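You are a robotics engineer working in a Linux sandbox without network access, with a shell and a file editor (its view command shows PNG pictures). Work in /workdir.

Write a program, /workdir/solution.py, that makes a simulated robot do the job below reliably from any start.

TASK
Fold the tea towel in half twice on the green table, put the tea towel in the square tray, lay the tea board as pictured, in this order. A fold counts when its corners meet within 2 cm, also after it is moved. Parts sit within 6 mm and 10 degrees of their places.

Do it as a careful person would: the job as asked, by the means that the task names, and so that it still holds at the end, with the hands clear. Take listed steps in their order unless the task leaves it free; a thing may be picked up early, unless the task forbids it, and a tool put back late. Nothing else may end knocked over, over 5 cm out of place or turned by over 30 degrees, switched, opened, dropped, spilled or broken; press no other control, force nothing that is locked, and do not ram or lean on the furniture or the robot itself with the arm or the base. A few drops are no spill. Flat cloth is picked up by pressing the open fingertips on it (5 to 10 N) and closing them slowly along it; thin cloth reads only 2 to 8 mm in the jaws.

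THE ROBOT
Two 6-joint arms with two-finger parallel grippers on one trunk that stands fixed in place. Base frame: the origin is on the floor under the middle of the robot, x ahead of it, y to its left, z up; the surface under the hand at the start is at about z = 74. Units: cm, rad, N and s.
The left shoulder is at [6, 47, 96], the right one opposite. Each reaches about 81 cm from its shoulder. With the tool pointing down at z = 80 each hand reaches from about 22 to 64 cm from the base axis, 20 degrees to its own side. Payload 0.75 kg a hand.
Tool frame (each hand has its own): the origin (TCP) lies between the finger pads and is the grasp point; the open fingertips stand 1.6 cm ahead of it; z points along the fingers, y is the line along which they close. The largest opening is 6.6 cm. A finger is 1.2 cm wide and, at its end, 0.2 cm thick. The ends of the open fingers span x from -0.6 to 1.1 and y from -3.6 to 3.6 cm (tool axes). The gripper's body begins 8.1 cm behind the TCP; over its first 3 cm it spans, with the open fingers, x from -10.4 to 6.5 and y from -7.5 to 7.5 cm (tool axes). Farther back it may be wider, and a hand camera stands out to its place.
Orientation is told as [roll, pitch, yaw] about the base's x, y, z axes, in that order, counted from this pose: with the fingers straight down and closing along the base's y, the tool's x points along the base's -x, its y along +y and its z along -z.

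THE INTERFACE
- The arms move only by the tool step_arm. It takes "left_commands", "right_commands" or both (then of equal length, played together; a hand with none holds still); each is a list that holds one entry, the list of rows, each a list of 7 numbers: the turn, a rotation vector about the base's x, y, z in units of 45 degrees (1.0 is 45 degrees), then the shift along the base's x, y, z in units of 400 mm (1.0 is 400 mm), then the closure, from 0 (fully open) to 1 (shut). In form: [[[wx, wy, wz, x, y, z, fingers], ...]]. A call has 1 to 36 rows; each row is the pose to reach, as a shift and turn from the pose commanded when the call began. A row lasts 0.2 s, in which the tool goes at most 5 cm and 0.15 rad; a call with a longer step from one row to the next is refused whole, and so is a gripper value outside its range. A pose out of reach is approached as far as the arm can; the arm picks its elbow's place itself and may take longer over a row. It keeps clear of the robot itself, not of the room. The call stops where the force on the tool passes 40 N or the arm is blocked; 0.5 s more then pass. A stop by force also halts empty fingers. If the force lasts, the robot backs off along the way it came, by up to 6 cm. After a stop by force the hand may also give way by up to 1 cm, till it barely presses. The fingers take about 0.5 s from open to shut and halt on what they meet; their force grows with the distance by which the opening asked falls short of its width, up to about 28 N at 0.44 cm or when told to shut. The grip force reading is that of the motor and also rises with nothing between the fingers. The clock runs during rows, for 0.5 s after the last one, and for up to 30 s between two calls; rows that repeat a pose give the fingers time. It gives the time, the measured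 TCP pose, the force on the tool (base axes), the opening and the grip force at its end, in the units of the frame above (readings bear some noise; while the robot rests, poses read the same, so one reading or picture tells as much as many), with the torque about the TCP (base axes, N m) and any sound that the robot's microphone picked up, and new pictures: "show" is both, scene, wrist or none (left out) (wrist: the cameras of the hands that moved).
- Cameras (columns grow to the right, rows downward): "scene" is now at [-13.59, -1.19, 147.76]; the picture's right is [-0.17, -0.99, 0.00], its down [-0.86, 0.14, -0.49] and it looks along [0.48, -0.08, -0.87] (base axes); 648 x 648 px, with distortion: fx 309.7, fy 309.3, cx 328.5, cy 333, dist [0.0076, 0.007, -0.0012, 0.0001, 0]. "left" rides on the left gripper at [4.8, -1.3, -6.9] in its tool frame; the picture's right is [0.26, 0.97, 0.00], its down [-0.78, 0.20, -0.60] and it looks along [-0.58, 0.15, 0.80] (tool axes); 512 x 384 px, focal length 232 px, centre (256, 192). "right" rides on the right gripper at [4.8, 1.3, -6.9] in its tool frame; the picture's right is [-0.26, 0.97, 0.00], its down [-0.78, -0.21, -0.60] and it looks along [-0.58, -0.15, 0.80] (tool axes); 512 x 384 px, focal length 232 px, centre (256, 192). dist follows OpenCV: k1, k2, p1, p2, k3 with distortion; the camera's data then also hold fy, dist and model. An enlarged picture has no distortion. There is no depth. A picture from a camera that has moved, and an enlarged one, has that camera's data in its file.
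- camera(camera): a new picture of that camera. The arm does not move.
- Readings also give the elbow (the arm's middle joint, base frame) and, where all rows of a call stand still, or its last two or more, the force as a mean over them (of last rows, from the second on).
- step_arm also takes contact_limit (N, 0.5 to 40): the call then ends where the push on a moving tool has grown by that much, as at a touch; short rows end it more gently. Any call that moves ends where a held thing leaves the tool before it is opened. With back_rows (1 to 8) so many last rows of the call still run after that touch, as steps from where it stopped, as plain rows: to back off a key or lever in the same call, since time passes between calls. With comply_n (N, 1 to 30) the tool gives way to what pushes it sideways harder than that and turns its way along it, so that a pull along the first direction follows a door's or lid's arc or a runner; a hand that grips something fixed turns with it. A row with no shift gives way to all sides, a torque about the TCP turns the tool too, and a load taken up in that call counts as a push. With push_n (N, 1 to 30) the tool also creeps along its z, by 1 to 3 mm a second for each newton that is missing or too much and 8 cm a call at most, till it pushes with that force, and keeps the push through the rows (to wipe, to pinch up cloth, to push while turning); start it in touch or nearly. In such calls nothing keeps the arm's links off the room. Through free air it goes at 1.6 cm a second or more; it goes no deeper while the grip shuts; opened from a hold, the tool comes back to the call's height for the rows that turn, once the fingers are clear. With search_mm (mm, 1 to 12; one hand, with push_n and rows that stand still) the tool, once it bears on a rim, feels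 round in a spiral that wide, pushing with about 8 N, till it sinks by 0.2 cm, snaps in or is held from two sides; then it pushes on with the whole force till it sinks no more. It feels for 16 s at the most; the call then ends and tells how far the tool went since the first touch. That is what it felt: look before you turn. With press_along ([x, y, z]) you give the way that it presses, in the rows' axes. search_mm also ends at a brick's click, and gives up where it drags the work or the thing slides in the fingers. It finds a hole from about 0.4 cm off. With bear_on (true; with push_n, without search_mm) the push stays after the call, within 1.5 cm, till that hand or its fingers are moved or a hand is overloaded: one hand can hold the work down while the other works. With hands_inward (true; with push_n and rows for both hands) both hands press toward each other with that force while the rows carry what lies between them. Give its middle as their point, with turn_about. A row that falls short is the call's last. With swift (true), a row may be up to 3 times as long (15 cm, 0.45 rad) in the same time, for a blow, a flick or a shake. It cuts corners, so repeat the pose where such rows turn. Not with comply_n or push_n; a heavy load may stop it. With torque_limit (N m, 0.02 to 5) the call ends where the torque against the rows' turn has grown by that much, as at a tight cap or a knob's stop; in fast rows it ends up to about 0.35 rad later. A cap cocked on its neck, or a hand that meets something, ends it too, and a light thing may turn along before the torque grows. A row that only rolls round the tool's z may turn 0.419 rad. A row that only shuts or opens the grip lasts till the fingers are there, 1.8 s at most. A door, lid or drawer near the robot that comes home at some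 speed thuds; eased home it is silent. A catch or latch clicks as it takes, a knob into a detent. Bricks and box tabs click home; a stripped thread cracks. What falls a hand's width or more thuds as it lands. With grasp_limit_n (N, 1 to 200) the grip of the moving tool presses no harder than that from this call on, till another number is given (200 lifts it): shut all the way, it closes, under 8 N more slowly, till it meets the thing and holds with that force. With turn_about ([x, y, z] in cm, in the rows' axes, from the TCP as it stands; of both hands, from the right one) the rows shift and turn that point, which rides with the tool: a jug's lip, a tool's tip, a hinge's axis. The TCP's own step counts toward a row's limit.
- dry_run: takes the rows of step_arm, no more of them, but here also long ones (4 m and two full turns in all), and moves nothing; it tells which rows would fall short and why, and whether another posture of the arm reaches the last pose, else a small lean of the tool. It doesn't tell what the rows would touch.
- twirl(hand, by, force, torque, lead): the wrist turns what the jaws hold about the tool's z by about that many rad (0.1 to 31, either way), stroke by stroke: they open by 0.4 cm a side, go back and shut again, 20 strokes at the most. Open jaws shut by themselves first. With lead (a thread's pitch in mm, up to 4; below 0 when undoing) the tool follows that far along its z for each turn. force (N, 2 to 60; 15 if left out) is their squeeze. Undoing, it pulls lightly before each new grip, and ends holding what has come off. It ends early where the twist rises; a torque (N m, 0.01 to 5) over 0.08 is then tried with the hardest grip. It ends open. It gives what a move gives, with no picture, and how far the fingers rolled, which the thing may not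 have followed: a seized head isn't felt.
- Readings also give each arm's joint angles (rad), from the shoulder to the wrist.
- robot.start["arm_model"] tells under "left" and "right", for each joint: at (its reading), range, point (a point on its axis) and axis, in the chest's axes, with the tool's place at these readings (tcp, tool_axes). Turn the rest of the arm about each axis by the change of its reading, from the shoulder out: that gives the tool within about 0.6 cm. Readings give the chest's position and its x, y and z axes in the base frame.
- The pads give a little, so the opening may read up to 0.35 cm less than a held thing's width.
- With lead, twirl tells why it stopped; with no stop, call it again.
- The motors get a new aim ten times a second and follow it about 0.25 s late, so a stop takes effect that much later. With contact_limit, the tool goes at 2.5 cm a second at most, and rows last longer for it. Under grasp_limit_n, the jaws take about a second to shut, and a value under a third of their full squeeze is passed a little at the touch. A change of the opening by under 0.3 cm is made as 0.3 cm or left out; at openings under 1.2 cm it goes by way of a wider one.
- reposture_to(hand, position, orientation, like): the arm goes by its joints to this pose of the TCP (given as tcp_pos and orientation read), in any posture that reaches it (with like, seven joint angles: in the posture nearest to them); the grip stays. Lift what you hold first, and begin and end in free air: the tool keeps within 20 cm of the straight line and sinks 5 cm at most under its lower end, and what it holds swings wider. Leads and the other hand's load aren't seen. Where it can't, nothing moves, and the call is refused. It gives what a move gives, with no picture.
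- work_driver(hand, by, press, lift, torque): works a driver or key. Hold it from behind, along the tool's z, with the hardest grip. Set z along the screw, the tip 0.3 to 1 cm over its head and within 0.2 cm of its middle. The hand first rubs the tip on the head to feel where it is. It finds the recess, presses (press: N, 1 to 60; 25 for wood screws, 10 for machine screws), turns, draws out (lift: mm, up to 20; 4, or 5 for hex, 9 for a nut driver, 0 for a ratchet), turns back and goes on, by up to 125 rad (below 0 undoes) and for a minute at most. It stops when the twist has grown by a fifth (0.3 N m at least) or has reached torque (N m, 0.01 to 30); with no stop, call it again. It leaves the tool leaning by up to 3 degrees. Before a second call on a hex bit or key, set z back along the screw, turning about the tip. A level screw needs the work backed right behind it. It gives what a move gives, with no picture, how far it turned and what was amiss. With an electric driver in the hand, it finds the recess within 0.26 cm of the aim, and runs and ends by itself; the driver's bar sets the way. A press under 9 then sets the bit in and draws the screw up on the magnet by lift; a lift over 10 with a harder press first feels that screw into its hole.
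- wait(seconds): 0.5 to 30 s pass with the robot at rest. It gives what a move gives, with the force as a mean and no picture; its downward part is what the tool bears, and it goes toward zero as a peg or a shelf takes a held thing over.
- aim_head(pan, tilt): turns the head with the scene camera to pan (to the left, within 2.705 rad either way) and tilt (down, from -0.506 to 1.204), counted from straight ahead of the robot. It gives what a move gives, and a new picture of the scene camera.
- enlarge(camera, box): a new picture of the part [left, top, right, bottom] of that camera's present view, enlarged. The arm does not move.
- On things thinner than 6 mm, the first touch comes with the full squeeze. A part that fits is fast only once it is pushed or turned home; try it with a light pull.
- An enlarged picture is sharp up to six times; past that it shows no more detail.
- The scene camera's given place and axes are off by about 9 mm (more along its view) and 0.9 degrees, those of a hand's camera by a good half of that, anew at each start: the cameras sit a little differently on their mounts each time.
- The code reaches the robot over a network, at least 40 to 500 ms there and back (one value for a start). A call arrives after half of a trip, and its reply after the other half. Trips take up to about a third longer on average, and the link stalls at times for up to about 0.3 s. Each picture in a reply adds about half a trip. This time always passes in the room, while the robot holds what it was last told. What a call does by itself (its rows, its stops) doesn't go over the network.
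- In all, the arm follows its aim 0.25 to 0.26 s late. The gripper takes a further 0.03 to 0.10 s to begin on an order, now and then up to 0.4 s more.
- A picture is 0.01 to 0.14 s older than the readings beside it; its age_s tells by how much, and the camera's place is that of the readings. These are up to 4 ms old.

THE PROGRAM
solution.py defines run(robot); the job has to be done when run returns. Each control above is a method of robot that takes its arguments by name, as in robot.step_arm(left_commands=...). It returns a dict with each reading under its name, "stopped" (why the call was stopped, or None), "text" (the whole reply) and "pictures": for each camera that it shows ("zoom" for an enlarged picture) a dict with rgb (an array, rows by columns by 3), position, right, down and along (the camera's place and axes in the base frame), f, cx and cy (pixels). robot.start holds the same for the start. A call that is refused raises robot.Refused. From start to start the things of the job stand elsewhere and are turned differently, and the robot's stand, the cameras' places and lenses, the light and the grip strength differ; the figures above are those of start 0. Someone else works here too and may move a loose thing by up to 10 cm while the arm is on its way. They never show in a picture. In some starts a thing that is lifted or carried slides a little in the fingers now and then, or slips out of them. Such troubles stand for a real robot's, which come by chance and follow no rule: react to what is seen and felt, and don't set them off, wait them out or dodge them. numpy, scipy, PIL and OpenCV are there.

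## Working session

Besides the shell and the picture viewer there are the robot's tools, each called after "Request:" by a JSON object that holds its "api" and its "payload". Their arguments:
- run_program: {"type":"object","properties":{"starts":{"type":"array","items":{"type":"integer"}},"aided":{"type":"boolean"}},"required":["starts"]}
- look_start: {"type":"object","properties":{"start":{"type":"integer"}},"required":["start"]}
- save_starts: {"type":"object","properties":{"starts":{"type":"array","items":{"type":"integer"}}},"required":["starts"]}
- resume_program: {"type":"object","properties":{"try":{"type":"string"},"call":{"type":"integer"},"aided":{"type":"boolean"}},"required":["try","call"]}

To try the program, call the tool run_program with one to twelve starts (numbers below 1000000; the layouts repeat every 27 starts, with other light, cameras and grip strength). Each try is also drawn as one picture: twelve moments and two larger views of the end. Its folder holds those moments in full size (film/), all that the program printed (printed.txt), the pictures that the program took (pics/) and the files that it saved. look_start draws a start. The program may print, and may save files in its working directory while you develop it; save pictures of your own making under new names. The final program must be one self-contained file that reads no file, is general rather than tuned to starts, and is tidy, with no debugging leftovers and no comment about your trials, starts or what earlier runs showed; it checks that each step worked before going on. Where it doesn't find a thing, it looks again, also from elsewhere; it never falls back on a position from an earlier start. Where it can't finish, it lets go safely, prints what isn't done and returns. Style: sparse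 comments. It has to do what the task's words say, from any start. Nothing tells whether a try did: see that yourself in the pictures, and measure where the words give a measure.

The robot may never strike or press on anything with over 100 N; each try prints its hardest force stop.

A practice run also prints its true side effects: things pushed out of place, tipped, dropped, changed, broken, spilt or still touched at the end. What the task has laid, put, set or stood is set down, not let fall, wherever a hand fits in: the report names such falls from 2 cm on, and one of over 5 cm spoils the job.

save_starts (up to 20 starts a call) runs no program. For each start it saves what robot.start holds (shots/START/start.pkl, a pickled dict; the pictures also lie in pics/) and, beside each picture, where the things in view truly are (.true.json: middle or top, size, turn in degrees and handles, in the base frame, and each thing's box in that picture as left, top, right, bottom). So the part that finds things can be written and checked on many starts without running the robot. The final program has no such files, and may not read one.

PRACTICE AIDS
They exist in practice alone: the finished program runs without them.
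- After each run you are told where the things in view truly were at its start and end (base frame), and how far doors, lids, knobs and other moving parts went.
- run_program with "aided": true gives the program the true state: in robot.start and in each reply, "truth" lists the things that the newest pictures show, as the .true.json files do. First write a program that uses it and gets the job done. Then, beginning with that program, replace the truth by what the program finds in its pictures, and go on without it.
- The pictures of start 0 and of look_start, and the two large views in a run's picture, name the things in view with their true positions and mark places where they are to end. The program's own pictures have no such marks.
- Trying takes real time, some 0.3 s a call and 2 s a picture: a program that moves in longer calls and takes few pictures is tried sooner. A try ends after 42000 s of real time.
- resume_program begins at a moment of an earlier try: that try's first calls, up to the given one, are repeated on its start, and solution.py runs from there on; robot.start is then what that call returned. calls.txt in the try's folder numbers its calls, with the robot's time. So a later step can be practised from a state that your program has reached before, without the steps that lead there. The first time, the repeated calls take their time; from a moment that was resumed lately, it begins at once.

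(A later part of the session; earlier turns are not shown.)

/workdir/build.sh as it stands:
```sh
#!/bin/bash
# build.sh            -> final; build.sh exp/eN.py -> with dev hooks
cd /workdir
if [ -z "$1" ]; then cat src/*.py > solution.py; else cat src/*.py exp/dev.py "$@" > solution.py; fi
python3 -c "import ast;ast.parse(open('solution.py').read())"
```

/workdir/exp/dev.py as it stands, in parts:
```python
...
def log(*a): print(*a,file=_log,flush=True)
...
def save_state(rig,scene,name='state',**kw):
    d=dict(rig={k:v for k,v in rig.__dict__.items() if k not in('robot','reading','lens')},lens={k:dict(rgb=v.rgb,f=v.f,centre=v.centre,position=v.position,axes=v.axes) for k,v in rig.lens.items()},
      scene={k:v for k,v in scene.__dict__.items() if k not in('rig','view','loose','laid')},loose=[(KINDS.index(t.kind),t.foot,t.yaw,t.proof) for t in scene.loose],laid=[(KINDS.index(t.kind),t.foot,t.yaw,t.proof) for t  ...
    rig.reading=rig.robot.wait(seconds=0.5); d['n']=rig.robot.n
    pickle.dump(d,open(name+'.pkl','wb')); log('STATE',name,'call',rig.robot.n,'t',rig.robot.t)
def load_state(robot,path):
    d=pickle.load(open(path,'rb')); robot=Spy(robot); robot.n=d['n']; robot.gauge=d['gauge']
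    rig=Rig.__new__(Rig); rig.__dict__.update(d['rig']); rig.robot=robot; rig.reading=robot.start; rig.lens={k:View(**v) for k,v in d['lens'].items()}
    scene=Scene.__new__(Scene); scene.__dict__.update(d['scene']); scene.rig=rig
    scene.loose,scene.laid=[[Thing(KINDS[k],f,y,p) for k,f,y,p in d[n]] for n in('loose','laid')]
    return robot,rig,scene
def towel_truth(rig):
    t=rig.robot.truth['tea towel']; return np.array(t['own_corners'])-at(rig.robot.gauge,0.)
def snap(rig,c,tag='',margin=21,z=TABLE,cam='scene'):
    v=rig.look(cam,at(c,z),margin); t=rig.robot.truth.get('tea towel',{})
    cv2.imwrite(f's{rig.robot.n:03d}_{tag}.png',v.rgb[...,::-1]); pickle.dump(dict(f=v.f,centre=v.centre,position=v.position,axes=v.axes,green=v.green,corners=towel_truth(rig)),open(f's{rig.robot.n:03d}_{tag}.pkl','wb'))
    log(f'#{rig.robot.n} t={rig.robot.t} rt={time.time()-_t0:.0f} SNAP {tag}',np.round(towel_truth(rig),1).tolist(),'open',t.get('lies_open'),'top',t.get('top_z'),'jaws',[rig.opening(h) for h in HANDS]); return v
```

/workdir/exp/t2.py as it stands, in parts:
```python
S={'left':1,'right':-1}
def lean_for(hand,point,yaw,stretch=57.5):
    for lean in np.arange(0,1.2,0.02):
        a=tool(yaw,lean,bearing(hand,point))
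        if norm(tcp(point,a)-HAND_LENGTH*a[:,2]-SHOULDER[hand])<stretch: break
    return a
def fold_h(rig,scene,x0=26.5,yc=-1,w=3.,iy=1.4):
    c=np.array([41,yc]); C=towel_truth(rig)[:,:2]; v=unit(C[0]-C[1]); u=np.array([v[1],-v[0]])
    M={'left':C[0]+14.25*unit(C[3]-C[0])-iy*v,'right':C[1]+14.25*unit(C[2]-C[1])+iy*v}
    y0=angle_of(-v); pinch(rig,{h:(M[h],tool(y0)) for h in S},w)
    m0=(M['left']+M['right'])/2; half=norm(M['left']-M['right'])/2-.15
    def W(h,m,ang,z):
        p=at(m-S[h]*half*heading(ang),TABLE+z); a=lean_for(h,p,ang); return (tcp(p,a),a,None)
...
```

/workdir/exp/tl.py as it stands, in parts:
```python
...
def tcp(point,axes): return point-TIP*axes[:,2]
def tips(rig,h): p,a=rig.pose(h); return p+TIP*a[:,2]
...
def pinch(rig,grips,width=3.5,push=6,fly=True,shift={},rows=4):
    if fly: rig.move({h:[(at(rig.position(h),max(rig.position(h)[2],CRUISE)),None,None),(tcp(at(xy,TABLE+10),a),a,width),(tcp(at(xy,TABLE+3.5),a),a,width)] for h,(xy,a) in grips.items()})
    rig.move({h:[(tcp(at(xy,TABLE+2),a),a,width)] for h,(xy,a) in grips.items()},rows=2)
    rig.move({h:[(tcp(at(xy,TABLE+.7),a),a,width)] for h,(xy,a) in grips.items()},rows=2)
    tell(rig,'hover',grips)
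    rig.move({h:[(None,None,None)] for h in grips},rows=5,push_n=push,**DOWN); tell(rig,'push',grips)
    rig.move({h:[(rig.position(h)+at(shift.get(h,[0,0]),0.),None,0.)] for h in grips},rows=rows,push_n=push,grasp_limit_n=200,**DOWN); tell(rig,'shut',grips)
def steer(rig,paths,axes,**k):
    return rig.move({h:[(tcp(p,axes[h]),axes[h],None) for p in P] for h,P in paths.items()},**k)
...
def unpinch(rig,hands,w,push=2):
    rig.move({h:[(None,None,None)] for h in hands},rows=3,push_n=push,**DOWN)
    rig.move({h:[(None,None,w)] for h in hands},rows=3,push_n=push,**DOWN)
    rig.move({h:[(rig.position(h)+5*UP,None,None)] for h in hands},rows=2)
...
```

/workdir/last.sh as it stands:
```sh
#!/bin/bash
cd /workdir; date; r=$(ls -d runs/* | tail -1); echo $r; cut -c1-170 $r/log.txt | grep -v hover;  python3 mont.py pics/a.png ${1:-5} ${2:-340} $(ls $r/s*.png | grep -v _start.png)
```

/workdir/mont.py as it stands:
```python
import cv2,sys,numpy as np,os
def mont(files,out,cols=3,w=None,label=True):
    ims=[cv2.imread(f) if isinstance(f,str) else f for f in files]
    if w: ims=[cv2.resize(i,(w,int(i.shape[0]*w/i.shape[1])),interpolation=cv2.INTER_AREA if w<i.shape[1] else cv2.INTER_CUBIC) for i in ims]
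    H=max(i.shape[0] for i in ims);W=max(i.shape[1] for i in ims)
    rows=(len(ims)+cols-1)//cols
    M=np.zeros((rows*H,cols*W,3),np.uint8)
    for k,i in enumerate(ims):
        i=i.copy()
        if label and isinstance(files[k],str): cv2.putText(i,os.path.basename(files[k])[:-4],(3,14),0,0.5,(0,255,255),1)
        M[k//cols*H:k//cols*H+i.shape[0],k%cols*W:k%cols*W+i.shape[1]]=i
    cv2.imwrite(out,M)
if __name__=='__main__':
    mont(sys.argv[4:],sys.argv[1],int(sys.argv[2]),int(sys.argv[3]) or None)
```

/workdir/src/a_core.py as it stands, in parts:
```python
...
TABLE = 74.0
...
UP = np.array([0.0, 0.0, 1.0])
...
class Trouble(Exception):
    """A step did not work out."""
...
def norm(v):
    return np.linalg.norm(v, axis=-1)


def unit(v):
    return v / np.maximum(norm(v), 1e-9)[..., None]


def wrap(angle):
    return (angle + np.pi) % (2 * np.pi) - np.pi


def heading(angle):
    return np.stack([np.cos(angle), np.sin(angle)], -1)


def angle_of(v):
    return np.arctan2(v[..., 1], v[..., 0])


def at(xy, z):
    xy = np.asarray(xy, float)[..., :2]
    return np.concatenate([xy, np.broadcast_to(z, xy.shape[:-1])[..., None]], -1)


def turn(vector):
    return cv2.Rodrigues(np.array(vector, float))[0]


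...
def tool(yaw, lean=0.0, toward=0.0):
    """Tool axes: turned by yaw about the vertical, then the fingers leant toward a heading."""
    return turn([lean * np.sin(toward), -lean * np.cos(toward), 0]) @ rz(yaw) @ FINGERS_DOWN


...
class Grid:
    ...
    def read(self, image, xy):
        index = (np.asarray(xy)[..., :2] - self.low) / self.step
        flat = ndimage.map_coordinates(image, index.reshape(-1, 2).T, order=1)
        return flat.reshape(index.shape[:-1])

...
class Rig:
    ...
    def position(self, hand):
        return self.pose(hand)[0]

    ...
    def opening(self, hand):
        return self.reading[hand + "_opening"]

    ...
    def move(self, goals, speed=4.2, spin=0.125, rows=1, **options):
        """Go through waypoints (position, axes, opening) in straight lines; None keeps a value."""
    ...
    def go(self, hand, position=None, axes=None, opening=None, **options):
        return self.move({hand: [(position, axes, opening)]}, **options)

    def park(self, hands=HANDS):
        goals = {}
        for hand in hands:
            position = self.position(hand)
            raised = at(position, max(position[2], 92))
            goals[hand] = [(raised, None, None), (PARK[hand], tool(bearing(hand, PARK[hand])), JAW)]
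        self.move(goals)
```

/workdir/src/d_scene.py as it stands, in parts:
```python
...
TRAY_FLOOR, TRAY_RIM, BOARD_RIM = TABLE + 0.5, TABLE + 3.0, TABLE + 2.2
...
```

View /workdir/pics/a.png

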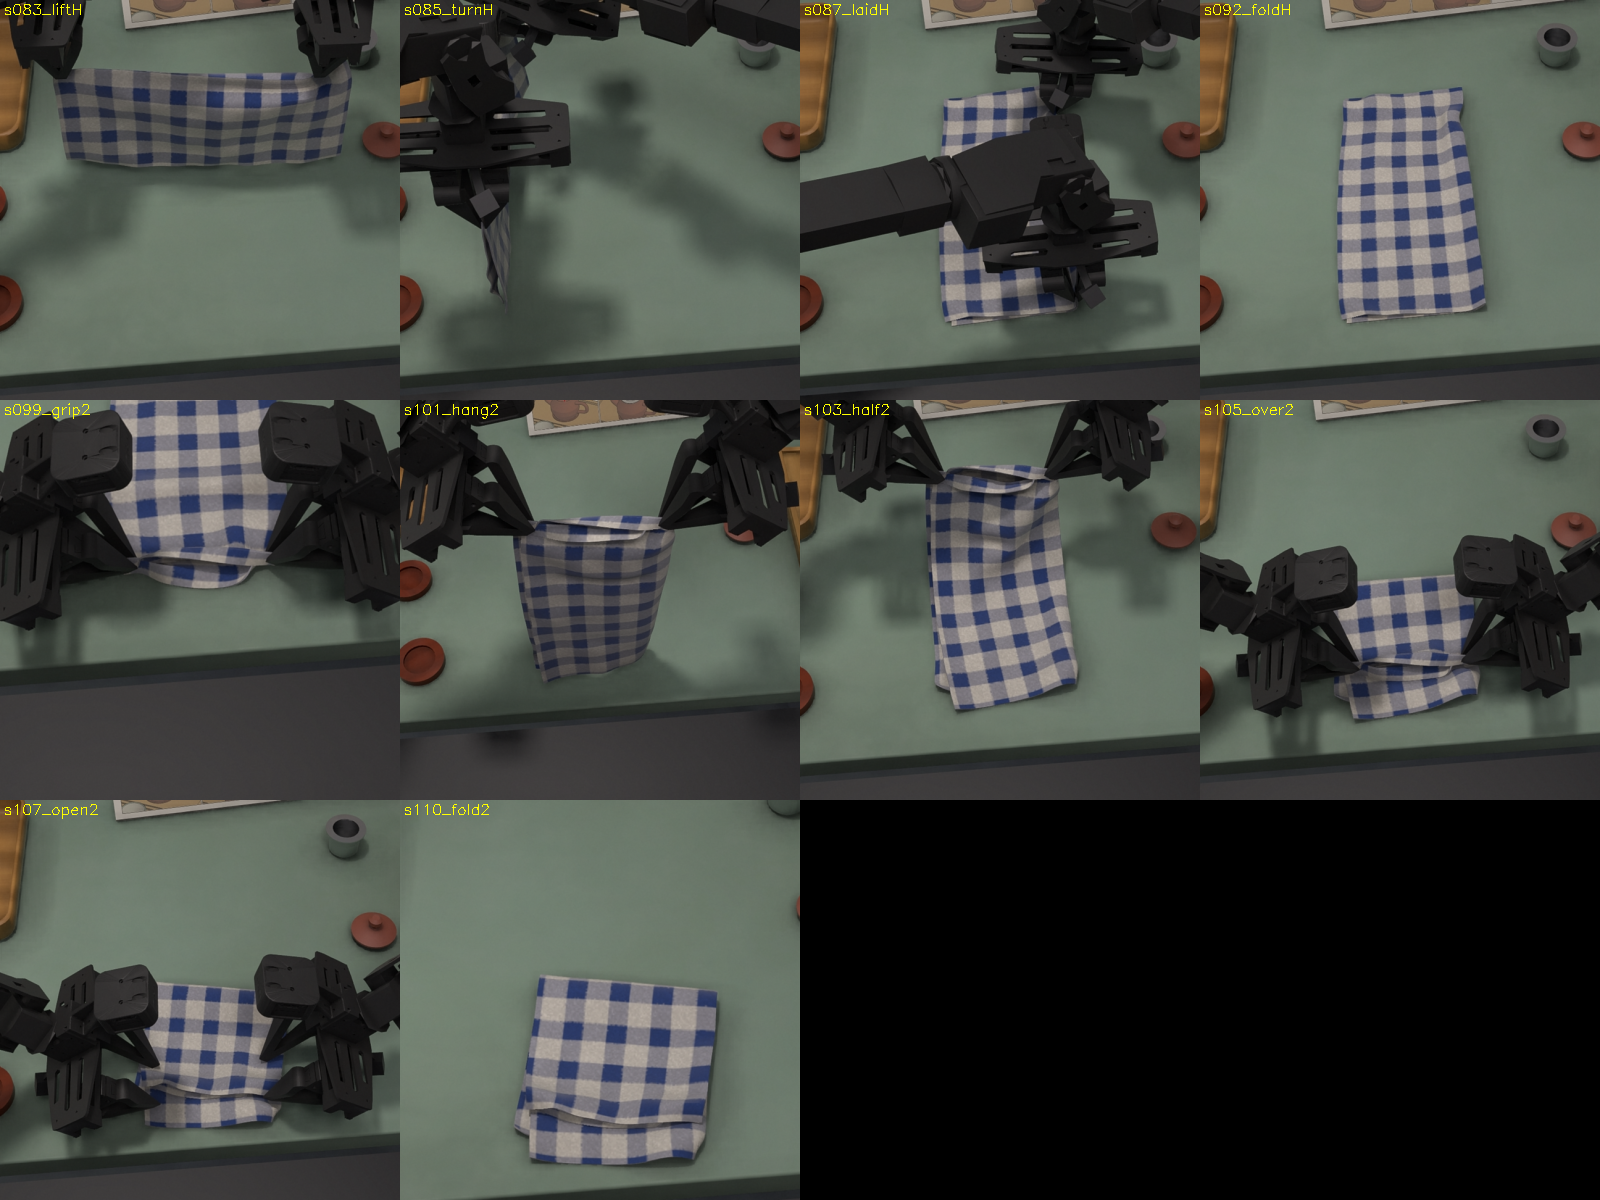

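```bash
cd /workdir; cat exp/e8.py; cat >> exp/t2.py <<'E'
def ordered(rig):
    C=towel_truth(rig)[:,:2]; o=np.argsort(C[:,0]); n=o[:2][np.argsort(-C[o[:2],1])]; f=o[2:][np.argsort(C[o[2:],1])]; return C[np.r_[n,f]]
def repass(rig,scene,x0=28.5,yc=-1):
    c=np.array([42,yc]); C=ordered(rig); C={'left':C[0],'right':C[1]}
    ix,iy,yaw,lean,w=2.0,1.4,90,0.45,3.0
    A={h:tool(-s*np.radians(yaw),lean,-s*np.radians(yaw)) for h,s in S.items()}
    pinch(rig,{h:(C[h]+[ix,-s*iy],A[h]) for h,s in S.items()},w)
    half=norm((tips(rig,'left')-tips(rig,'right'))[:2])/2-.2; L=26; log('half',half)
    P=lambda h,x,z:np.array([x0+x,yc+S[h]*half,TABLE+z])
    steer(rig,{h:[tips(rig,h)+[1,0,4],P(h,12,20),P(h,12,L+5),P(h,-2,L+5),P(h,-2,L+5)] for h in S},A,speed=2.5); snap(rig,[x0,-1],'hang',22,TABLE+15)
    for k in range(2): rig.reading=rig.robot.wait(seconds=1.5); snap(rig,[x0,-1],'hang',22,TABLE+15)
    steer(rig,{h:[P(h,x,z) for x,z in((-2,L+1.5),(2,L-1.5),(9,L-6),(17,L-13),(24,5),(26.5,.7))] for h in S},A,speed=2); snap(rig,c,'laid')
    unpinch(rig,S,w); rig.park(); snap(rig,c,'flat')
def fold_h(rig,scene,x0=28,yc=-1,w=3.,iy=1.4):
    c=np.array([41,yc]); C=ordered(rig); v=unit(C[0]-C[1]); u=np.array([v[1],-v[0]])
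    M={'left':C[0]+14.25*unit(C[3]-C[0])-iy*v,'right':C[1]+14.25*unit(C[2]-C[1])+iy*v}
    y0=angle_of(-v); pinch(rig,{h:(M[h],tool(y0)) for h in S},w)
    m0=(M['left']+M['right'])/2; half=norm(M['left']-M['right'])/2-.15
    def W(h,m,ang,z):
        p=at(m-S[h]*half*heading(ang),TABLE+z); a=lean_for(h,p,ang); return (tcp(p,a),a,None)
    E=lambda s:np.array([x0+14.25,yc+7.1-s])
    rig.move({h:[W(h,m0,y0,z) for z in (3,10,16)]+[W(h,m0+(E(-2.5)-m0)*t,y0*(1-t),16) for t in (*np.linspace(0,1,10)[1:],1,1)] for h in S},speed=2.5,spin=.09)
    rig.move({h:[W(h,E(s),0,z) for s,z in ((-1,13),(5,8.5),(10,4),(13.5,.8))] for h in S},speed=1.5)
    unpinch(rig,S,w); rig.park(); snap(rig,c,'foldH')
def fold_z2(rig,scene,near,lean=0.62,w=3.4,inside=2.4,iy=1.5,rev=True):
    v=unit(near[0]-near[1]); u=np.array([v[1],-v[0]]); mid=(near[0]+near[1])/2; half=norm(near[0]-near[1])/2-iy; c=mid+10*u
    A={h:turn(np.radians(2)*np.cross(at(u,0.),UP))@tool(angle_of(-s*v),lean,angle_of(-s*v)) for h,s in S.items()}
    G={h:(mid+s*(half+.4)*v+(inside-w/2)*u,A[h]) for h,s in S.items()}
    pinch(rig,G,w,8,shift={h:w/2*u for h in S},rows=6); snap(rig,mid,'grip2',10)
    T={h:tips(rig,h) for h in S}; half=norm((T['left']-T['right'])[:2])/2; L=28.5-inside; log('half',half)
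    C=towel_truth(rig); far=np.argsort(C[:,0])[2:]; side=(C[far,:2].mean(0)-(T['left']+T['right'])[:2]/2)@v
    P=lambda h,x,z:at(mid+x*u+S[h]*half*v,TABLE+z)
    steer(rig,{h:[P(h,4,4),P(h,13,20),P(h,13,L+4),P(h,0,L+4),P(h,0,L+4),P(h,0,L+4)] for h in S},A,speed=2.5); snap(rig,mid,'hang2',20,TABLE+15)
    steer(rig,{h:[P(h,2+x,z) for x,z in((-2,L+1.5),(2,L-1.5),(9,L-6),(17,L-13))] for h in S},A,speed=2); snap(rig,c,'half2',15)
    Q=lambda h,x,z:at(towel_truth(rig)[far,:2].mean(0)-side*v+x*u+S[h]*half*v,TABLE+z)
    steer(rig,{h:[Q(h,x,z) for x,z in((14.5,10.5),(10.5,9),(7,6.5),(5,4))] for h in S},A,speed=1.5); snap(rig,c,'arc2',15)
    steer(rig,{h:[Q(h,x,z) for x,z in((inside+.3,2),(inside,1.5))] for h in S},A,speed=1.); snap(rig,c,'over2',15)
    steer(rig,{h:[Q(h,inside,1.1)] for h in S},A,speed=1.,rows=2); snap(rig,c,'down2',15); save_state(rig,scene,'down2',u=u,v=v)
    rig.move({h:[(rig.position(h)-at(u*w/2,0.),None,w)] for h in S},rows=4); snap(rig,c,'open2',15)
    rig.move({h:[(rig.position(h)+5*UP+at(S[h]*v*2,0.),None,None)] for h in S},rows=2); rig.park(); snap(rig,c,'fold2',12); return u,v
def to_tray(rig,scene,corner,u,v,w=4.6,inside=3.4,iy=2.2):
    """corner stack at near-left; u inward from the near edge; v to the left"""
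    h='left'; yaw=angle_of(-v); a=turn(np.radians(3)*np.cross(at(u,0.),UP))@tool(yaw)
    pinch(rig,{h:(corner-iy*v+(inside-w/2)*u,a)},w,8,shift={h:w/2*u},rows=6); T=tips(rig,h); snap(rig,T,'grip4',8)
    d=unit(u-.8*v)
    steer(rig,{h:[T+at(d,3.),T+at(5*d,11.),T+at(6*d,22.)]},{h:a},speed=2); snap(rig,T,'up4',14,TABLE+12)
    ty=wrap(4*scene.tray[2])/4; U=heading(ty); V=heading(ty+np.pi/2); D=unit(U-.8*V); end=scene.tray[:2]-(7.1-inside)*U+(7.1-iy)*V
    def Q(s,z):
        p=at(end+s*D,TRAY_FLOOR+z); a=lean_for(h,p,ty-np.pi/2); return tcp(p,a),a,None
    rig.move({h:[Q(16,22),Q(16,22),Q(16,22),Q(16,17)]},speed=2.5); snap(rig,scene.tray,'above',16,TABLE+6)
    rig.move({h:[Q(13,13.5),Q(8,9),Q(3,4),Q(0,1.2)]},speed=1.5); snap(rig,scene.tray,'in',16)
    rig.go(h,rig.position(h)-at(U*w/2,0.),None,w,rows=4); rig.go(h,rig.position(h)+8*UP); rig.park(); snap(rig,scene.tray,'tray',14)
E
cat > exp/e12.py <<'E'
def run(robot):
    robot,rig,scene=load_state(robot,'/workdir/runs/014_start12/flat.pkl'); snap(rig,[42,-1],'start')
    repass(rig,scene); save_state(rig,scene,'flat')
    fold_h(rig,scene); save_state(rig,scene,'fold1')
    C=ordered(rig); n=C[:2].mean(0); f=C[2:].mean(0); u=unit(f-n); v=np.array([-u[1],u[0]])
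    u,v=fold_z2(rig,scene,[n,n-14.0*v]); save_state(rig,scene,'fold2',u=u,v=v)
    to_tray(rig,scene,towel_truth(rig)[:,:2].mean(0),u,v)
E
./build.sh exp/tl.py exp/t2.py exp/e12.py
```

```text
watch_porter()
def run(robot):
    robot,rig,scene=begin(robot); P=Porter(rig,scene)
    c=scene.folding_place(); log('zone',c); P.clear(within(at(c,0.),FOLDING_SIZE,MAP.xy)); rig.park(); save_state(rig,scene,c=c)
    snap(rig,c+[6,0],'start'); C=towel_truth(rig); mid=np.array(robot.truth['tea towel']['centre'])
    k=max(range(4),key=lambda k:C[k,0]+C[(k+1)%4,0]); pair=sorted([C[k],C[(k+1)%4]],key=lambda p:-p[1])
    for h,p in zip(HANDS,pair):
        xy=p[:2]+1.6*unit(mid-p)[:2]; a=easy_axes(h,at(xy,TABLE),bearing(h,xy)); pinch(rig,{h:(xy,a)})
    snap(rig,c+[6,0],'pinched')
    side={'left':np.array([0,11.5,0]),'right':np.array([0,-11.5,0])}
    x0=c[0]-16; P_=lambda x,z:np.array([x0+x,c[1],TABLE+z])
    steer(rig,{h:[tips(rig,h)+4*UP,P_(22,22)+side[h]*.9,P_(14,31)+side[h]] for h in HANDS},speed=3)
    snap(rig,P_(14,0),'hang',24,TABLE+16)
    steer(rig,{h:[P_(x,z)+side[h] for x,z in((-1,29),(-1,26),(6,21),(16,12),(25,3),(28,.6))] for h in HANDS},speed=2)
    snap(rig,c,'laid'); release(rig,HANDS); rig.park(); snap(rig,c,'free'); save_state(rig,scene,'flat',c=c)
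    for p in towel_truth(rig): snap(rig,p,'corner',4)
```

Request:
{"api": "resume_program", "payload": {"try": "014_start12", "call": 75, "aided": true}}

```text
start 12: the program ran to its end; ended at 241 s after 73 calls; force stops 1, the hardest at 44 N; side effects: none; picture: runs/023_start12/film.png
truly, at the start (base frame, cm): tea towel middle [51.9, -4.1, 75.9], its own corners [[40.7, 2.4, 74.1], [49.9, -7.0, 74.1], [60.7, -13.7, 74.1], [59.0, 7.4, 74.1]], 41% lying open; green table top [58.8, 20.0, 74.0], turned 90.0 degrees; basket top [60.7, 28.7, 74.5], turned -91.0 degrees; bamboo tea board middle [45.1, -38.1, 75.1], turned -93.0 degrees; cup stand middle [30.6, 36.6, 74.6], turned -101.0 degrees; celadon cup middle [43.6, 34.9, 76.0], turned -97.0 degrees; cup stand middle [42.5, 22.1, 74.6], turned 40.0 degrees; celadon cup middle [44.8, 10.2, 76.0], turned -109.0 degrees; cup stand middle [30.8, 19.5, 74.6], turned -65.0 degrees; celadon cup middle [34.9, 2.5, 76.0], turned -146.0 degrees; small clay pot middle [77.4, -43.5, 76.8], turned -147.0 degrees; steel infuser middle [60.8, -20.6, 75.8], turned 132.0 degrees; clay lid middle [47.4, -21.7, 75.5], turned -87.0 degrees; square tray middle [60.7, 28.7, 75.5], turned -91.0 degrees; thumb nut middle [35.8, 43.0, 74.5], turned -90.0 degrees; thumb nut middle [30.8, 43.0, 74.5], turned -90.0 degrees
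truly, at the end (base frame, cm): tea towel middle [62.8, 28.2, 75.9], its own corners [[56.0, 27.3, 75.3], [72.2, 22.6, 78.1], [65.3, 19.2, 78.9], [62.6, 29.1, 74.6]], 31% lying open; green table top [58.8, 20.0, 74.0], turned 90.0 degrees; basket top [60.7, 28.7, 74.5], turned -91.0 degrees; bamboo tea board middle [46.9, -36.1, 75.1], turned -99.0 degrees; cup stand middle [30.6, 36.6, 74.6], turned -101.0 degrees; celadon cup middle [43.6, 34.9, 76.0], turned -97.0 degrees; cup stand middle [42.5, 22.1, 74.6], turned 40.0 degrees; celadon cup middle [29.2, 29.1, 76.0], turned -110.0 degrees; cup stand middle [30.8, 19.5, 74.6], turned -65.0 degrees; celadon cup middle [35.6, 26.2, 76.0], turned -125.0 degrees; small clay pot middle [77.4, -43.5, 76.8], turned -147.0 degrees; steel infuser middle [60.8, -20.6, 75.8], turned 132.0 degrees; clay lid middle [47.4, -21.7, 75.5], turned -87.0 degrees; thumb nut middle [30.8, 43.0, 74.5], turned -90.0 degrees; thumb nut middle [30.8, 48.0, 74.5], turned -90.0 degrees; thumb nut middle [35.8, 43.0, 74.5], turned -90.0 degrees
```

```bash
cd /workdir; ./last.sh 5 340
```

```text
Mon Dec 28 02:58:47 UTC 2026
runs/023_start12
#76 t=123.8 rt=3 SNAP start [[30.6, 13.0, 74.1], [29.8, -15.5, 74.1], [57.1, -13.4, 74.1], [58.5, 11.6, 74.1]] open 0.96 top 75.5 jaws [6.61, 6.55]
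   #80 push left [ 0.22 -0.33  0.5 ] tilt 0.2 [-4.4, 5.3, 9.7] 2.93 t 132.5 rt 35
   #80 push right [0.31 0.27 0.68] tilt -0.8 [-1.9, -3.0, 8.9] 3.02 t 132.5 rt 35
   #81 shut left [ 0.39 -0.55  0.49] tilt 0.7 [-2.5, 1.9, 10.9] 0.0 t 134.7 rt 51
   #81 shut right [0.33 0.32 0.66] tilt -0.6 [-1.4, -1.1, 11.6] 0.25 t 134.7 rt 51
half 12.22185451139085
#83 t=139.4 rt=86 SNAP hang [[26.1, -16.1, 79.8], [25.5, -14.4, 102.2], [21.7, -15.7, 80.0], [35.4, -3.1, 74.1]] open 0.23 top 104.4 jaws [0.0, 0.25]
#85 t=141.6 rt=98 SNAP hang [[26.9, -16.5, 79.9], [25.5, -14.5, 102.2], [22.4, -15.4, 79.8], [35.4, -3.1, 74.1]] open 0.23 top 104.3 jaws [0.0, 0.25]
#87 t=143.7 rt=110 SNAP hang [[26.9, -16.3, 79.9], [25.5, -14.5, 102.2], [22.1, -15.5, 79.9], [35.4, -3.1, 74.1]] open 0.23 top 104.3 jaws [0.0, 0.25]
#89 t=149.4 rt=152 SNAP laid [[33.4, -14.7, 74.2], [53.6, -13.9, 74.3], [31.5, -21.0, 75.4], [39.2, -3.7, 74.1]] open 0.41 top 77.9 jaws [0.0, 0.25]
#94 t=157.2 rt=182 SNAP flat [[33.4, -14.7, 74.2], [53.8, -14.8, 74.9], [31.5, -21.0, 75.4], [39.2, -3.7, 74.1]] open 0.42 top 77.8 jaws [6.37, 6.55]
STATE flat call 95 t 158.4
   #99 push left [-0.27  0.31  1.03] tilt 0.0 [2.7, -4.1, 2.8] 2.92 t 166.0 rt 203
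   #99 push right [0.22 0.13 0.23] tilt 0.4 [-0.7, -1.2, 11.2] 2.99 t 166.0 rt 203
   #100 shut left [-0.43  0.58 -0.09] tilt -0.0 [6.8, -9.1, 10.6] 0.0 t 168.4 rt 221
   #100 shut right [0.3  0.15 0.24] tilt 0.2 [-3.8, -1.7, 10.4] 0.2 t 168.4 rt 221
#108 t=179.5 rt=269 SNAP foldH [[32.6, -14.6, 74.2], [50.7, -17.3, 76.4], [29.5, -20.1, 75.6], [39.2, -3.6, 74.1]] open 0.38 top 77.2 jaws [6.39, 6.37]
STATE fold1 call 109 t 180.6
   [call 112 stopped] stopped in row 2 (right hand): the force on the tool passed its limit at 44 N (the reading
   #113 push left [-0.02 -0.28  0.66] tilt 1.9 [-6.3, 15.8, 4.2] 3.38 t 189.2 rt 291
   #113 push right [0.77 0.07 2.5 ] tilt -4.9 [-4.1, -6.3, 15.5] 3.22 t 189.2 rt 291
   #114 shut left [1.91 0.14 0.73] tilt 1.9 [2.1, -9.3, -1.0] 0.02 t 191.0 rt 300
   #114 shut right [2.55 0.86 2.26] tilt -4.8 [-11.2, -4.1, 10.6] 0.25 t 191.0 rt 300
#115 t=191.0 rt=302 SNAP grip2 [[33.0, -14.4, 74.2], [50.7, -17.3, 76.4], [30.3, -19.7, 75.7], [39.2, -3.6, 74.1]] open 0.38 top 77.2 jaws [0.02, 0.25]
half 5.732630037565233
   [call 116 stopped] stopped in row 4 (right hand): the held thing left the tool; the commanded pose is now the
#117 t=192.8 rt=312 SNAP hang2 [[32.9, -14.1, 74.2], [50.6, -17.3, 76.4], [29.8, -19.6, 75.6], [39.2, -3.6, 74.1]] open 0.39 top 77.2 jaws [0.02, 0.0]
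#119 t=199.1 rt=322 SNAP half2 [[32.9, -14.1, 74.2], [50.6, -17.3, 76.4], [29.8, -19.6, 75.6], [39.2, -3.6, 74.1]] open 0.39 top 77.2 jaws [0.02, 0.0]
#121 t=200.5 rt=325 SNAP arc2 [[32.9, -14.1, 74.2], [50.6, -17.3, 76.4], [29.8, -19.6, 75.6], [39.2, -3.6, 74.1]] open 0.39 top 77.2 jaws [0.02, 0.0]
#123 t=203.6 rt=333 SNAP over2 [[32.9, -14.1, 74.2], [50.6, -17.3, 76.4], [29.8, -19.6, 75.6], [39.2, -3.6, 74.1]] open 0.39 top 77.2 jaws [0.02, 0.0]
#125 t=204.8 rt=339 SNAP down2 [[32.8, -14.1, 74.2], [50.0, -17.5, 76.0], [29.8, -19.6, 75.6], [39.2, -3.6, 74.1]] open 0.37 top 77.6 jaws [0.0, 0.0]
STATE down2 call 126 t 206.0
#128 t=207.3 rt=354 SNAP open2 [[32.4, -14.4, 74.2], [47.7, -19.2, 75.7], [29.0, -19.7, 75.6], [39.3, -3.9, 74.1]] open 0.34 top 77.6 jaws [3.35, 3.31]
#131 t=213.5 rt=370 SNAP fold2 [[32.4, -14.4, 74.2], [47.8, -19.0, 75.6], [29.0, -19.7, 75.6], [39.3, -3.9, 74.1]] open 0.35 top 78.0 jaws [6.61, 6.44]
STATE fold2 call 132 t 214.6
   #136 push left [-4.86  9.38  1.38] tilt 3.0 [-2.2, 4.0, 2.5] 4.48 t 222.6 rt 390
   #137 shut left [-4.07 10.09  0.28] tilt 2.8 [-9.8, 16.8, 5.3] 1.57 t 224.5 rt 403
#138 t=224.5 rt=404 SNAP grip4 [[31.8, -14.2, 74.3], [48.1, -19.1, 75.7], [28.8, -19.9, 75.4], [39.4, -3.9, 74.1]] open 0.34 top 77.9 jaws [1.57, 6.44]
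#140 t=225.8 rt=416 SNAP up4 [[31.4, -14.1, 74.3], [47.9, -18.9, 75.8], [28.8, -19.8, 75.4], [39.2, -3.7, 74.1]] open 0.34 top 77.6 jaws [0.74, 6.44]
#142 t=231.5 rt=455 SNAP above [[64.1, 24.3, 80.6], [75.3, 17.2, 75.0], [64.3, 16.1, 74.1], [69.7, 25.7, 75.7]] open 0.19 top 88.9 jaws [0.36, 6.44]
#144 t=235.1 rt=482 SNAP in [[56.0, 27.4, 75.3], [73.8, 22.6, 76.4], [63.8, 17.1, 79.2], [62.7, 29.2, 74.6]] open 0.32 top 79.4 jaws [0.34, 6.44]
#148 t=240.9 rt=505 SNAP tray [[55.8, 27.5, 75.3], [72.0, 22.8, 78.1], [65.1, 19.4, 78.9], [62.4, 29.3, 74.6]] open 0.31 top 80.2 jaws [6.43, 6.44]
```

View /workdir/pics/a.png

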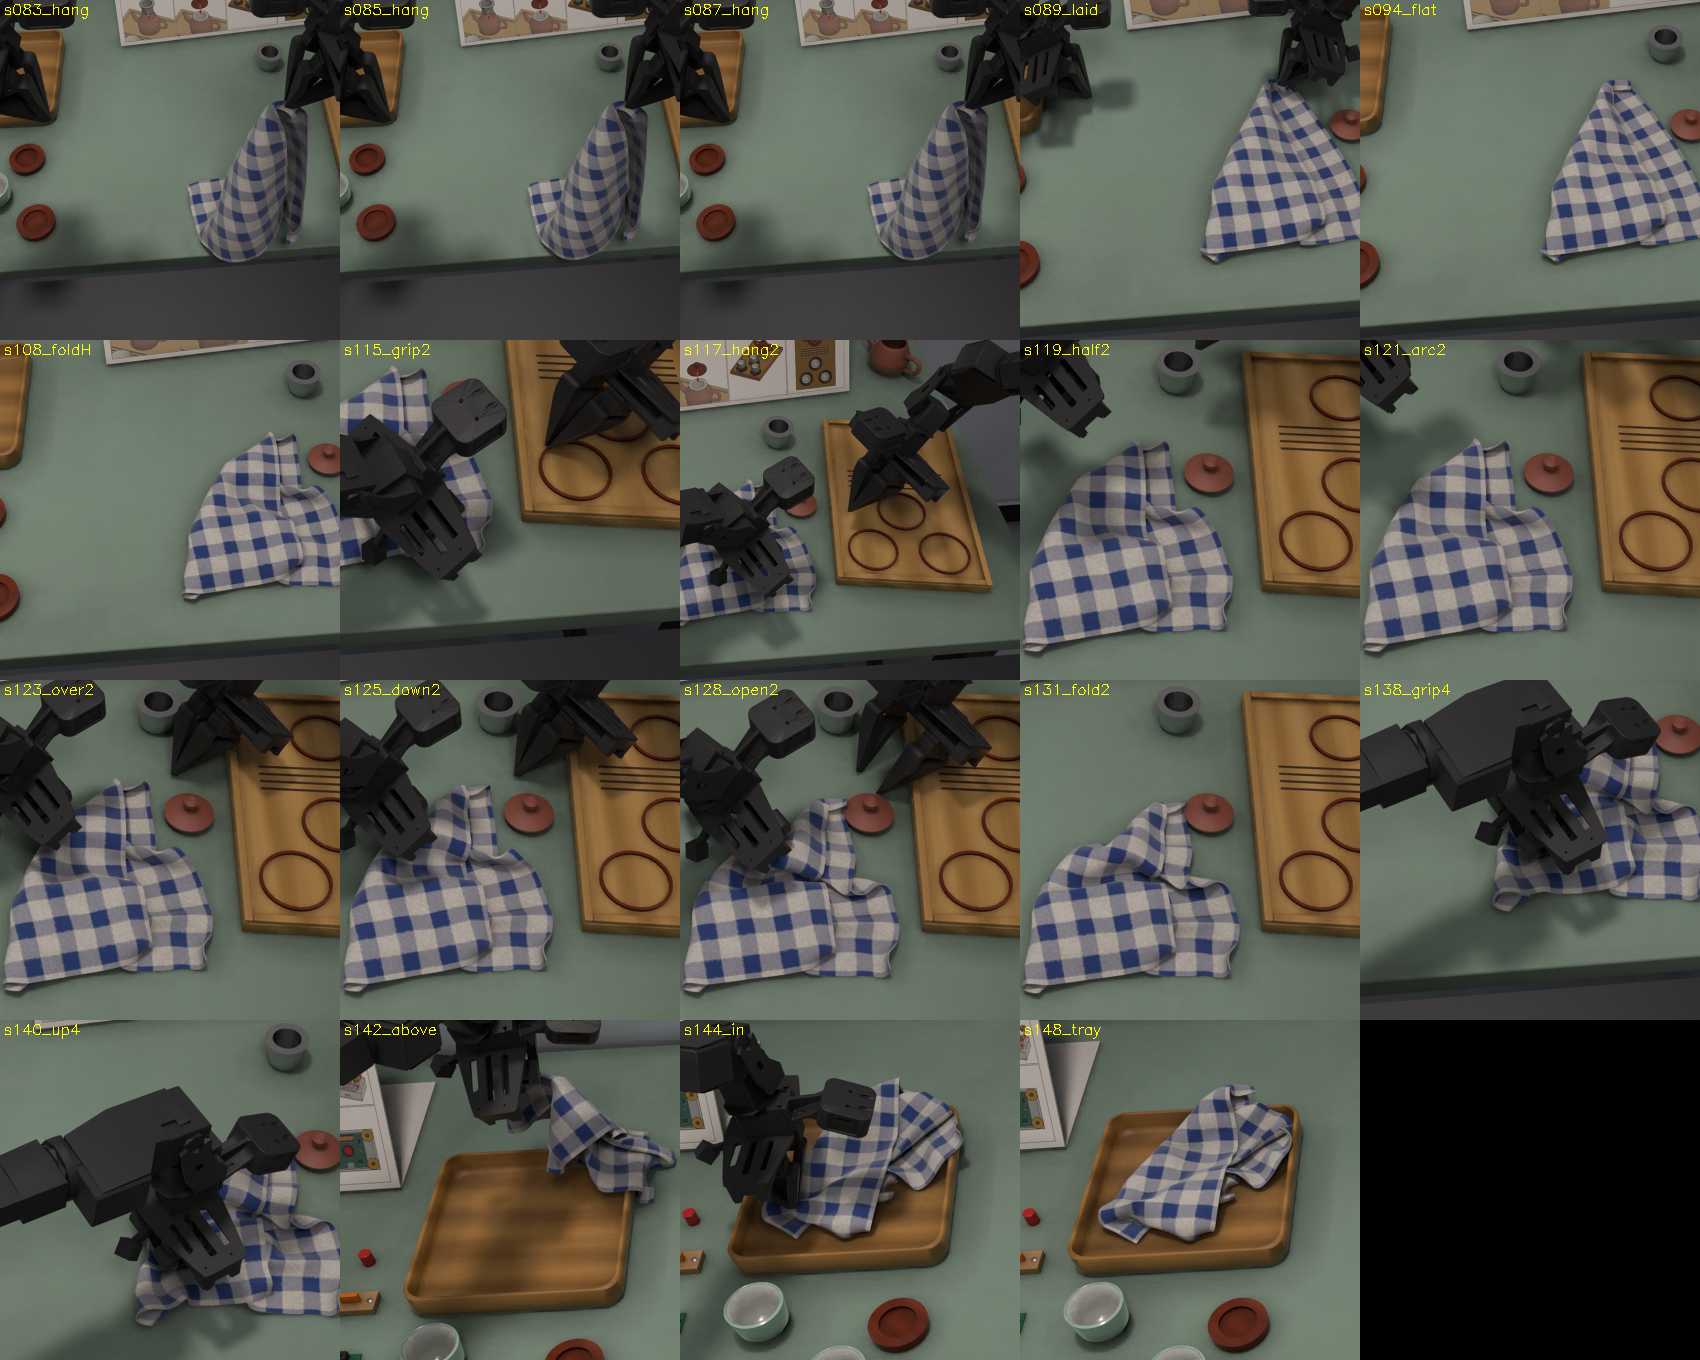

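```bash
cd /workdir; python3 - <<'E'
s=open('exp/t2.py').read()
s=s.replace("S={'left':1,'right':-1}\n","""S={'left':1,'right':-1}
_pinch=pinch
def pinch(rig,grips,width=3.5,push=6,shift={},rows=6):
    _pinch(rig,grips,width,push,True,shift,rows)
    for k in range(3):
        bad={h:g for h,g in grips.items() if rig.opening(h)<.08}
        if not bad: return
        for h in bad: snap(rig,tips(rig,h),'miss',4,cam=h)
        rig.move({h:[(rig.position(h)+2.5*UP,None,None),(None,None,width)] for h in bad},rows=2)
        _pinch(rig,bad,width+.3*k,push+2,False,shift,8)
    raise Trouble('no grip')
""",1)
s=s.replace("ix,iy,yaw,lean,w=2.0,1.4,90,0.45,3.0","ix,iy,yaw,lean,w=2.2,1.5,90,0.45,3.4")
open('exp/t2.py','w').write(s)
E
./build.sh exp/tl.py exp/t2.py exp/e12.py
```

```text
(no output)
```

Request:
{"api": "resume_program", "payload": {"try": "014_start12", "call": 75, "aided": true}}

```text
start 12: the program ran to its end; ended at 258 s after 72 calls; force stops 0; side effects: none; picture: runs/024_start12/film.png
truly, at the start (base frame, cm): tea towel middle [51.9, -4.1, 75.9], its own corners [[40.7, 2.4, 74.1], [49.9, -7.0, 74.1], [60.7, -13.7, 74.1], [59.0, 7.4, 74.1]], 41% lying open; green table top [58.8, 20.0, 74.0], turned 90.0 degrees; basket top [60.7, 28.7, 74.5], turned -91.0 degrees; bamboo tea board middle [45.1, -38.1, 75.1], turned -93.0 degrees; cup stand middle [30.6, 36.6, 74.6], turned -101.0 degrees; celadon cup middle [43.6, 34.9, 76.0], turned -97.0 degrees; cup stand middle [42.5, 22.1, 74.6], turned 40.0 degrees; celadon cup middle [44.8, 10.2, 76.0], turned -109.0 degrees; cup stand middle [30.8, 19.5, 74.6], turned -65.0 degrees; celadon cup middle [34.9, 2.5, 76.0], turned -146.0 degrees; small clay pot middle [77.4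, -43.5, 76.8], turned -147.0 degrees; steel infuser middle [60.8, -20.6, 75.8], turned 132.0 degrees; clay lid middle [47.4, -21.7, 75.5], turned -87.0 degrees; square tray middle [60.7, 28.7, 75.5], turned -91.0 degrees; thumb nut middle [35.8, 43.0, 74.5], turned -90.0 degrees; thumb nut middle [30.8, 43.0, 74.5], turned -90.0 degrees
truly, at the end (base frame, cm): tea towel middle [62.3, 30.0, 76.1], its own corners [[56.0, 36.3, 74.6], [65.3, 30.7, 74.6], [57.9, 38.6, 74.6], [56.9, 35.6, 76.0]], 21% lying open; green table top [58.8, 20.0, 74.0], turned 90.0 degrees; basket top [60.7, 28.7, 74.5], turned -91.0 degrees; bamboo tea board middle [45.1, -38.1, 75.1], turned -93.0 degrees; cup stand middle [30.6, 36.6, 74.6], turned -101.0 degrees; celadon cup middle [43.6, 34.9, 76.0], turned -97.0 degrees; cup stand middle [42.5, 22.1, 74.6], turned 40.0 degrees; celadon cup middle [29.2, 29.1, 76.0], turned -110.0 degrees; cup stand middle [30.8, 19.5, 74.6], turned -65.0 degrees; celadon cup middle [35.6, 26.2, 76.0], turned -125.0 degrees; small clay pot middle [77.4, -43.5, 76.8], turned -147.0 degrees; steel infuser middle [60.8, -20.6, 75.8], turned 132.0 degrees; clay lid middle [47.4, -21.7, 75.5], turned -87.0 degrees; thumb nut middle [30.8, 43.0, 74.5], turned -90.0 degrees; thumb nut middle [30.8, 48.0, 74.5], turned -90.0 degrees; thumb nut middle [35.8, 43.0, 74.5], turned -90.0 degrees
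```

```bash
cd /workdir; ./last.sh 5 340
```

```text
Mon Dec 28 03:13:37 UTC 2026
runs/024_start12
#76 t=123.8 rt=3 SNAP start [[30.6, 13.0, 74.1], [29.8, -15.5, 74.1], [57.1, -13.4, 74.1], [58.5, 11.6, 74.1]] open 0.96 top 75.5 jaws [6.61, 6.55]
   #80 push left [ 0.34 -0.4   0.5 ] tilt 0.2 [-4.7, 4.5, 10.7] 3.31 t 131.7 rt 25
   #80 push right [0.25 0.1  0.66] tilt -0.4 [-4.7, -5.2, 11.5] 3.37 t 131.7 rt 25
   #81 shut left [ 0.62 -0.49  0.49] tilt 0.5 [-4.2, 0.7, 10.1] 0.23 t 134.8 rt 45
   #81 shut right [0.38 0.3  0.68] tilt -0.6 [-1.1, -2.6, 11.0] 0.2 t 134.8 rt 45
half 12.1686247072794
#83 t=139.6 rt=77 SNAP hang [[25.4, 12.8, 102.3], [25.1, -14.5, 102.4], [22.0, -13.4, 79.8], [23.7, 12.6, 79.8]] open 0.15 top 104.6 jaws [0.23, 0.2]
#85 t=141.8 rt=88 SNAP hang [[25.4, 12.9, 102.3], [25.1, -14.5, 102.4], [23.8, -13.4, 79.5], [25.8, 12.6, 79.6]] open 0.13 top 104.6 jaws [0.23, 0.2]
#87 t=143.9 rt=100 SNAP hang [[25.4, 12.9, 102.3], [25.1, -14.5, 102.4], [23.7, -13.4, 79.5], [25.1, 12.6, 79.7]] open 0.13 top 104.6 jaws [0.23, 0.2]
#89 t=149.6 rt=139 SNAP laid [[53.5, 13.0, 74.2], [53.3, -13.8, 74.2], [31.1, -14.2, 75.5], [31.8, 12.6, 75.7]] open 0.85 top 76.1 jaws [0.23, 0.2]
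#94 t=158.4 rt=175 SNAP flat [[53.3, 12.9, 74.8], [53.6, -14.2, 74.3], [31.3, -14.2, 75.5], [31.8, 12.5, 75.7]] open 0.88 top 76.0 jaws [6.34, 6.35]
STATE flat call 95 t 159.6
   #99 push left [ 0.35 -0.41  0.09] tilt 1.2 [-2.7, 2.5, 11.0] 2.97 t 167.4 rt 201
   #99 push right [0.05 0.28 0.22] tilt 0.5 [-1.8, -1.3, 13.8] 2.81 t 167.4 rt 201
   #100 shut left [ 0.34 -0.64  0.08] tilt 1.5 [-0.4, -0.1, 10.8] 0.23 t 172.6 rt 240
   #100 shut right [0.09 0.43 0.23] tilt 0.8 [-1.3, -1.5, 7.3] 0.16 t 172.6 rt 240
#107 t=196.6 rt=390 SNAP foldH [[28.8, 3.8, 74.4], [56.5, 3.4, 76.2], [58.3, 2.1, 74.1], [30.3, 4.4, 74.1]] open 0.51 top 76.2 jaws [6.59, 6.61]
STATE fold1 call 108 t 197.8
   #112 push left [ 0.22 -0.27  0.6 ] tilt 2.6 [-3.7, 4.8, 15.0] 3.26 t 206.2 rt 418
   #112 push right [-0.1  -0.13  0.74] tilt -2.0 [-0.3, -5.2, 12.5] 3.26 t 206.2 rt 418
   #113 shut left [ 1.69 -0.68  0.68] tilt 2.6 [-7.8, 4.7, 12.2] 0.63 t 208.0 rt 433
   #113 shut right [1.53 0.21 0.69] tilt -2.3 [-9.0, -8.6, 15.6] 0.14 t 208.0 rt 433
#114 t=208.0 rt=435 SNAP grip2 [[31.7, 3.2, 74.4], [55.8, 3.4, 76.1], [57.9, 1.9, 74.1], [32.0, 3.1, 75.0]] open 0.48 top 76.1 jaws [0.63, 0.14]
half 5.459488977633883
#116 t=213.2 rt=473 SNAP hang2 [[29.5, 4.1, 102.2], [34.4, 4.6, 77.7], [29.2, 4.1, 75.4], [29.6, 4.2, 102.8]] open 0.08 top 103.8 jaws [0.25, 0.14]
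#118 t=216.9 rt=497 SNAP half2 [[48.3, 2.3, 87.2], [35.1, 1.2, 74.1], [29.5, 3.2, 75.3], [48.3, 2.4, 87.9]] open 0.33 top 88.8 jaws [0.25, 0.14]
#120 t=220.0 rt=520 SNAP arc2 [[37.3, 1.5, 78.0], [35.4, 1.4, 74.1], [30.2, 3.4, 75.2], [37.3, 1.6, 78.6]] open 0.31 top 79.6 jaws [0.25, 0.14]
#122 t=221.4 rt=533 SNAP over2 [[35.2, 1.4, 75.3], [35.4, 1.4, 74.1], [30.7, 2.8, 76.6], [35.2, 1.5, 76.0]] open 0.29 top 76.9 jaws [0.25, 0.14]
#124 t=222.5 rt=546 SNAP down2 [[35.4, 1.2, 74.8], [35.4, 1.4, 74.1], [31.1, 2.5, 76.7], [35.5, 1.3, 75.5]] open 0.28 top 76.7 jaws [0.25, 0.14]
STATE down2 call 125 t 223.6
#127 t=225.0 rt=575 SNAP open2 [[34.4, 1.4, 74.6], [35.5, 1.7, 74.1], [30.9, 3.0, 76.2], [34.6, 1.8, 74.7]] open 0.3 top 76.5 jaws [3.37, 3.46]
#130 t=230.4 rt=590 SNAP fold2 [[34.1, 1.6, 74.8], [35.6, 1.8, 74.1], [30.7, 3.4, 75.6], [34.8, 1.8, 75.2]] open 0.31 top 76.6 jaws [6.37, 6.61]
STATE fold2 call 131 t 231.5
   #135 push left [-0.02 -0.21  0.27] tilt 3.1 [-4.5, 6.3, 13.0] 4.48 t 238.8 rt 614
   #136 shut left [ 1.96 -0.94  0.23] tilt 3.3 [-8.8, 10.1, 10.8] 0.41 t 240.5 rt 630
#137 t=240.5 rt=632 SNAP grip4 [[36.7, 0.3, 74.4], [36.7, 2.0, 74.1], [36.7, 2.3, 75.4], [36.9, 0.2, 75.0]] open 0.28 top 76.7 jaws [0.41, 6.61]
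#139 t=243.8 rt=660 SNAP up4 [[38.6, 1.1, 93.7], [36.1, 3.7, 74.1], [36.3, 2.5, 93.8], [38.8, 1.0, 94.3]] open 0.15 top 95.3 jaws [0.4, 6.61]
#141 t=248.6 rt=701 SNAP above [[69.4, 25.8, 91.2], [66.4, 28.9, 74.6], [67.4, 26.3, 90.9], [69.2, 25.8, 91.8]] open 0.16 top 92.9 jaws [0.4, 6.61]
#143 t=252.5 rt=736 SNAP in [[57.4, 35.7, 76.0], [65.0, 30.9, 74.6], [57.5, 38.7, 74.6], [57.6, 35.6, 76.6]] open 0.2 top 80.3 jaws [0.36, 6.61]
#147 t=258.2 rt=758 SNAP tray [[55.8, 36.5, 74.6], [65.1, 30.9, 74.6], [57.7, 38.8, 74.6], [56.7, 35.8, 76.0]] open 0.21 top 79.9 jaws [6.61, 6.61]
```

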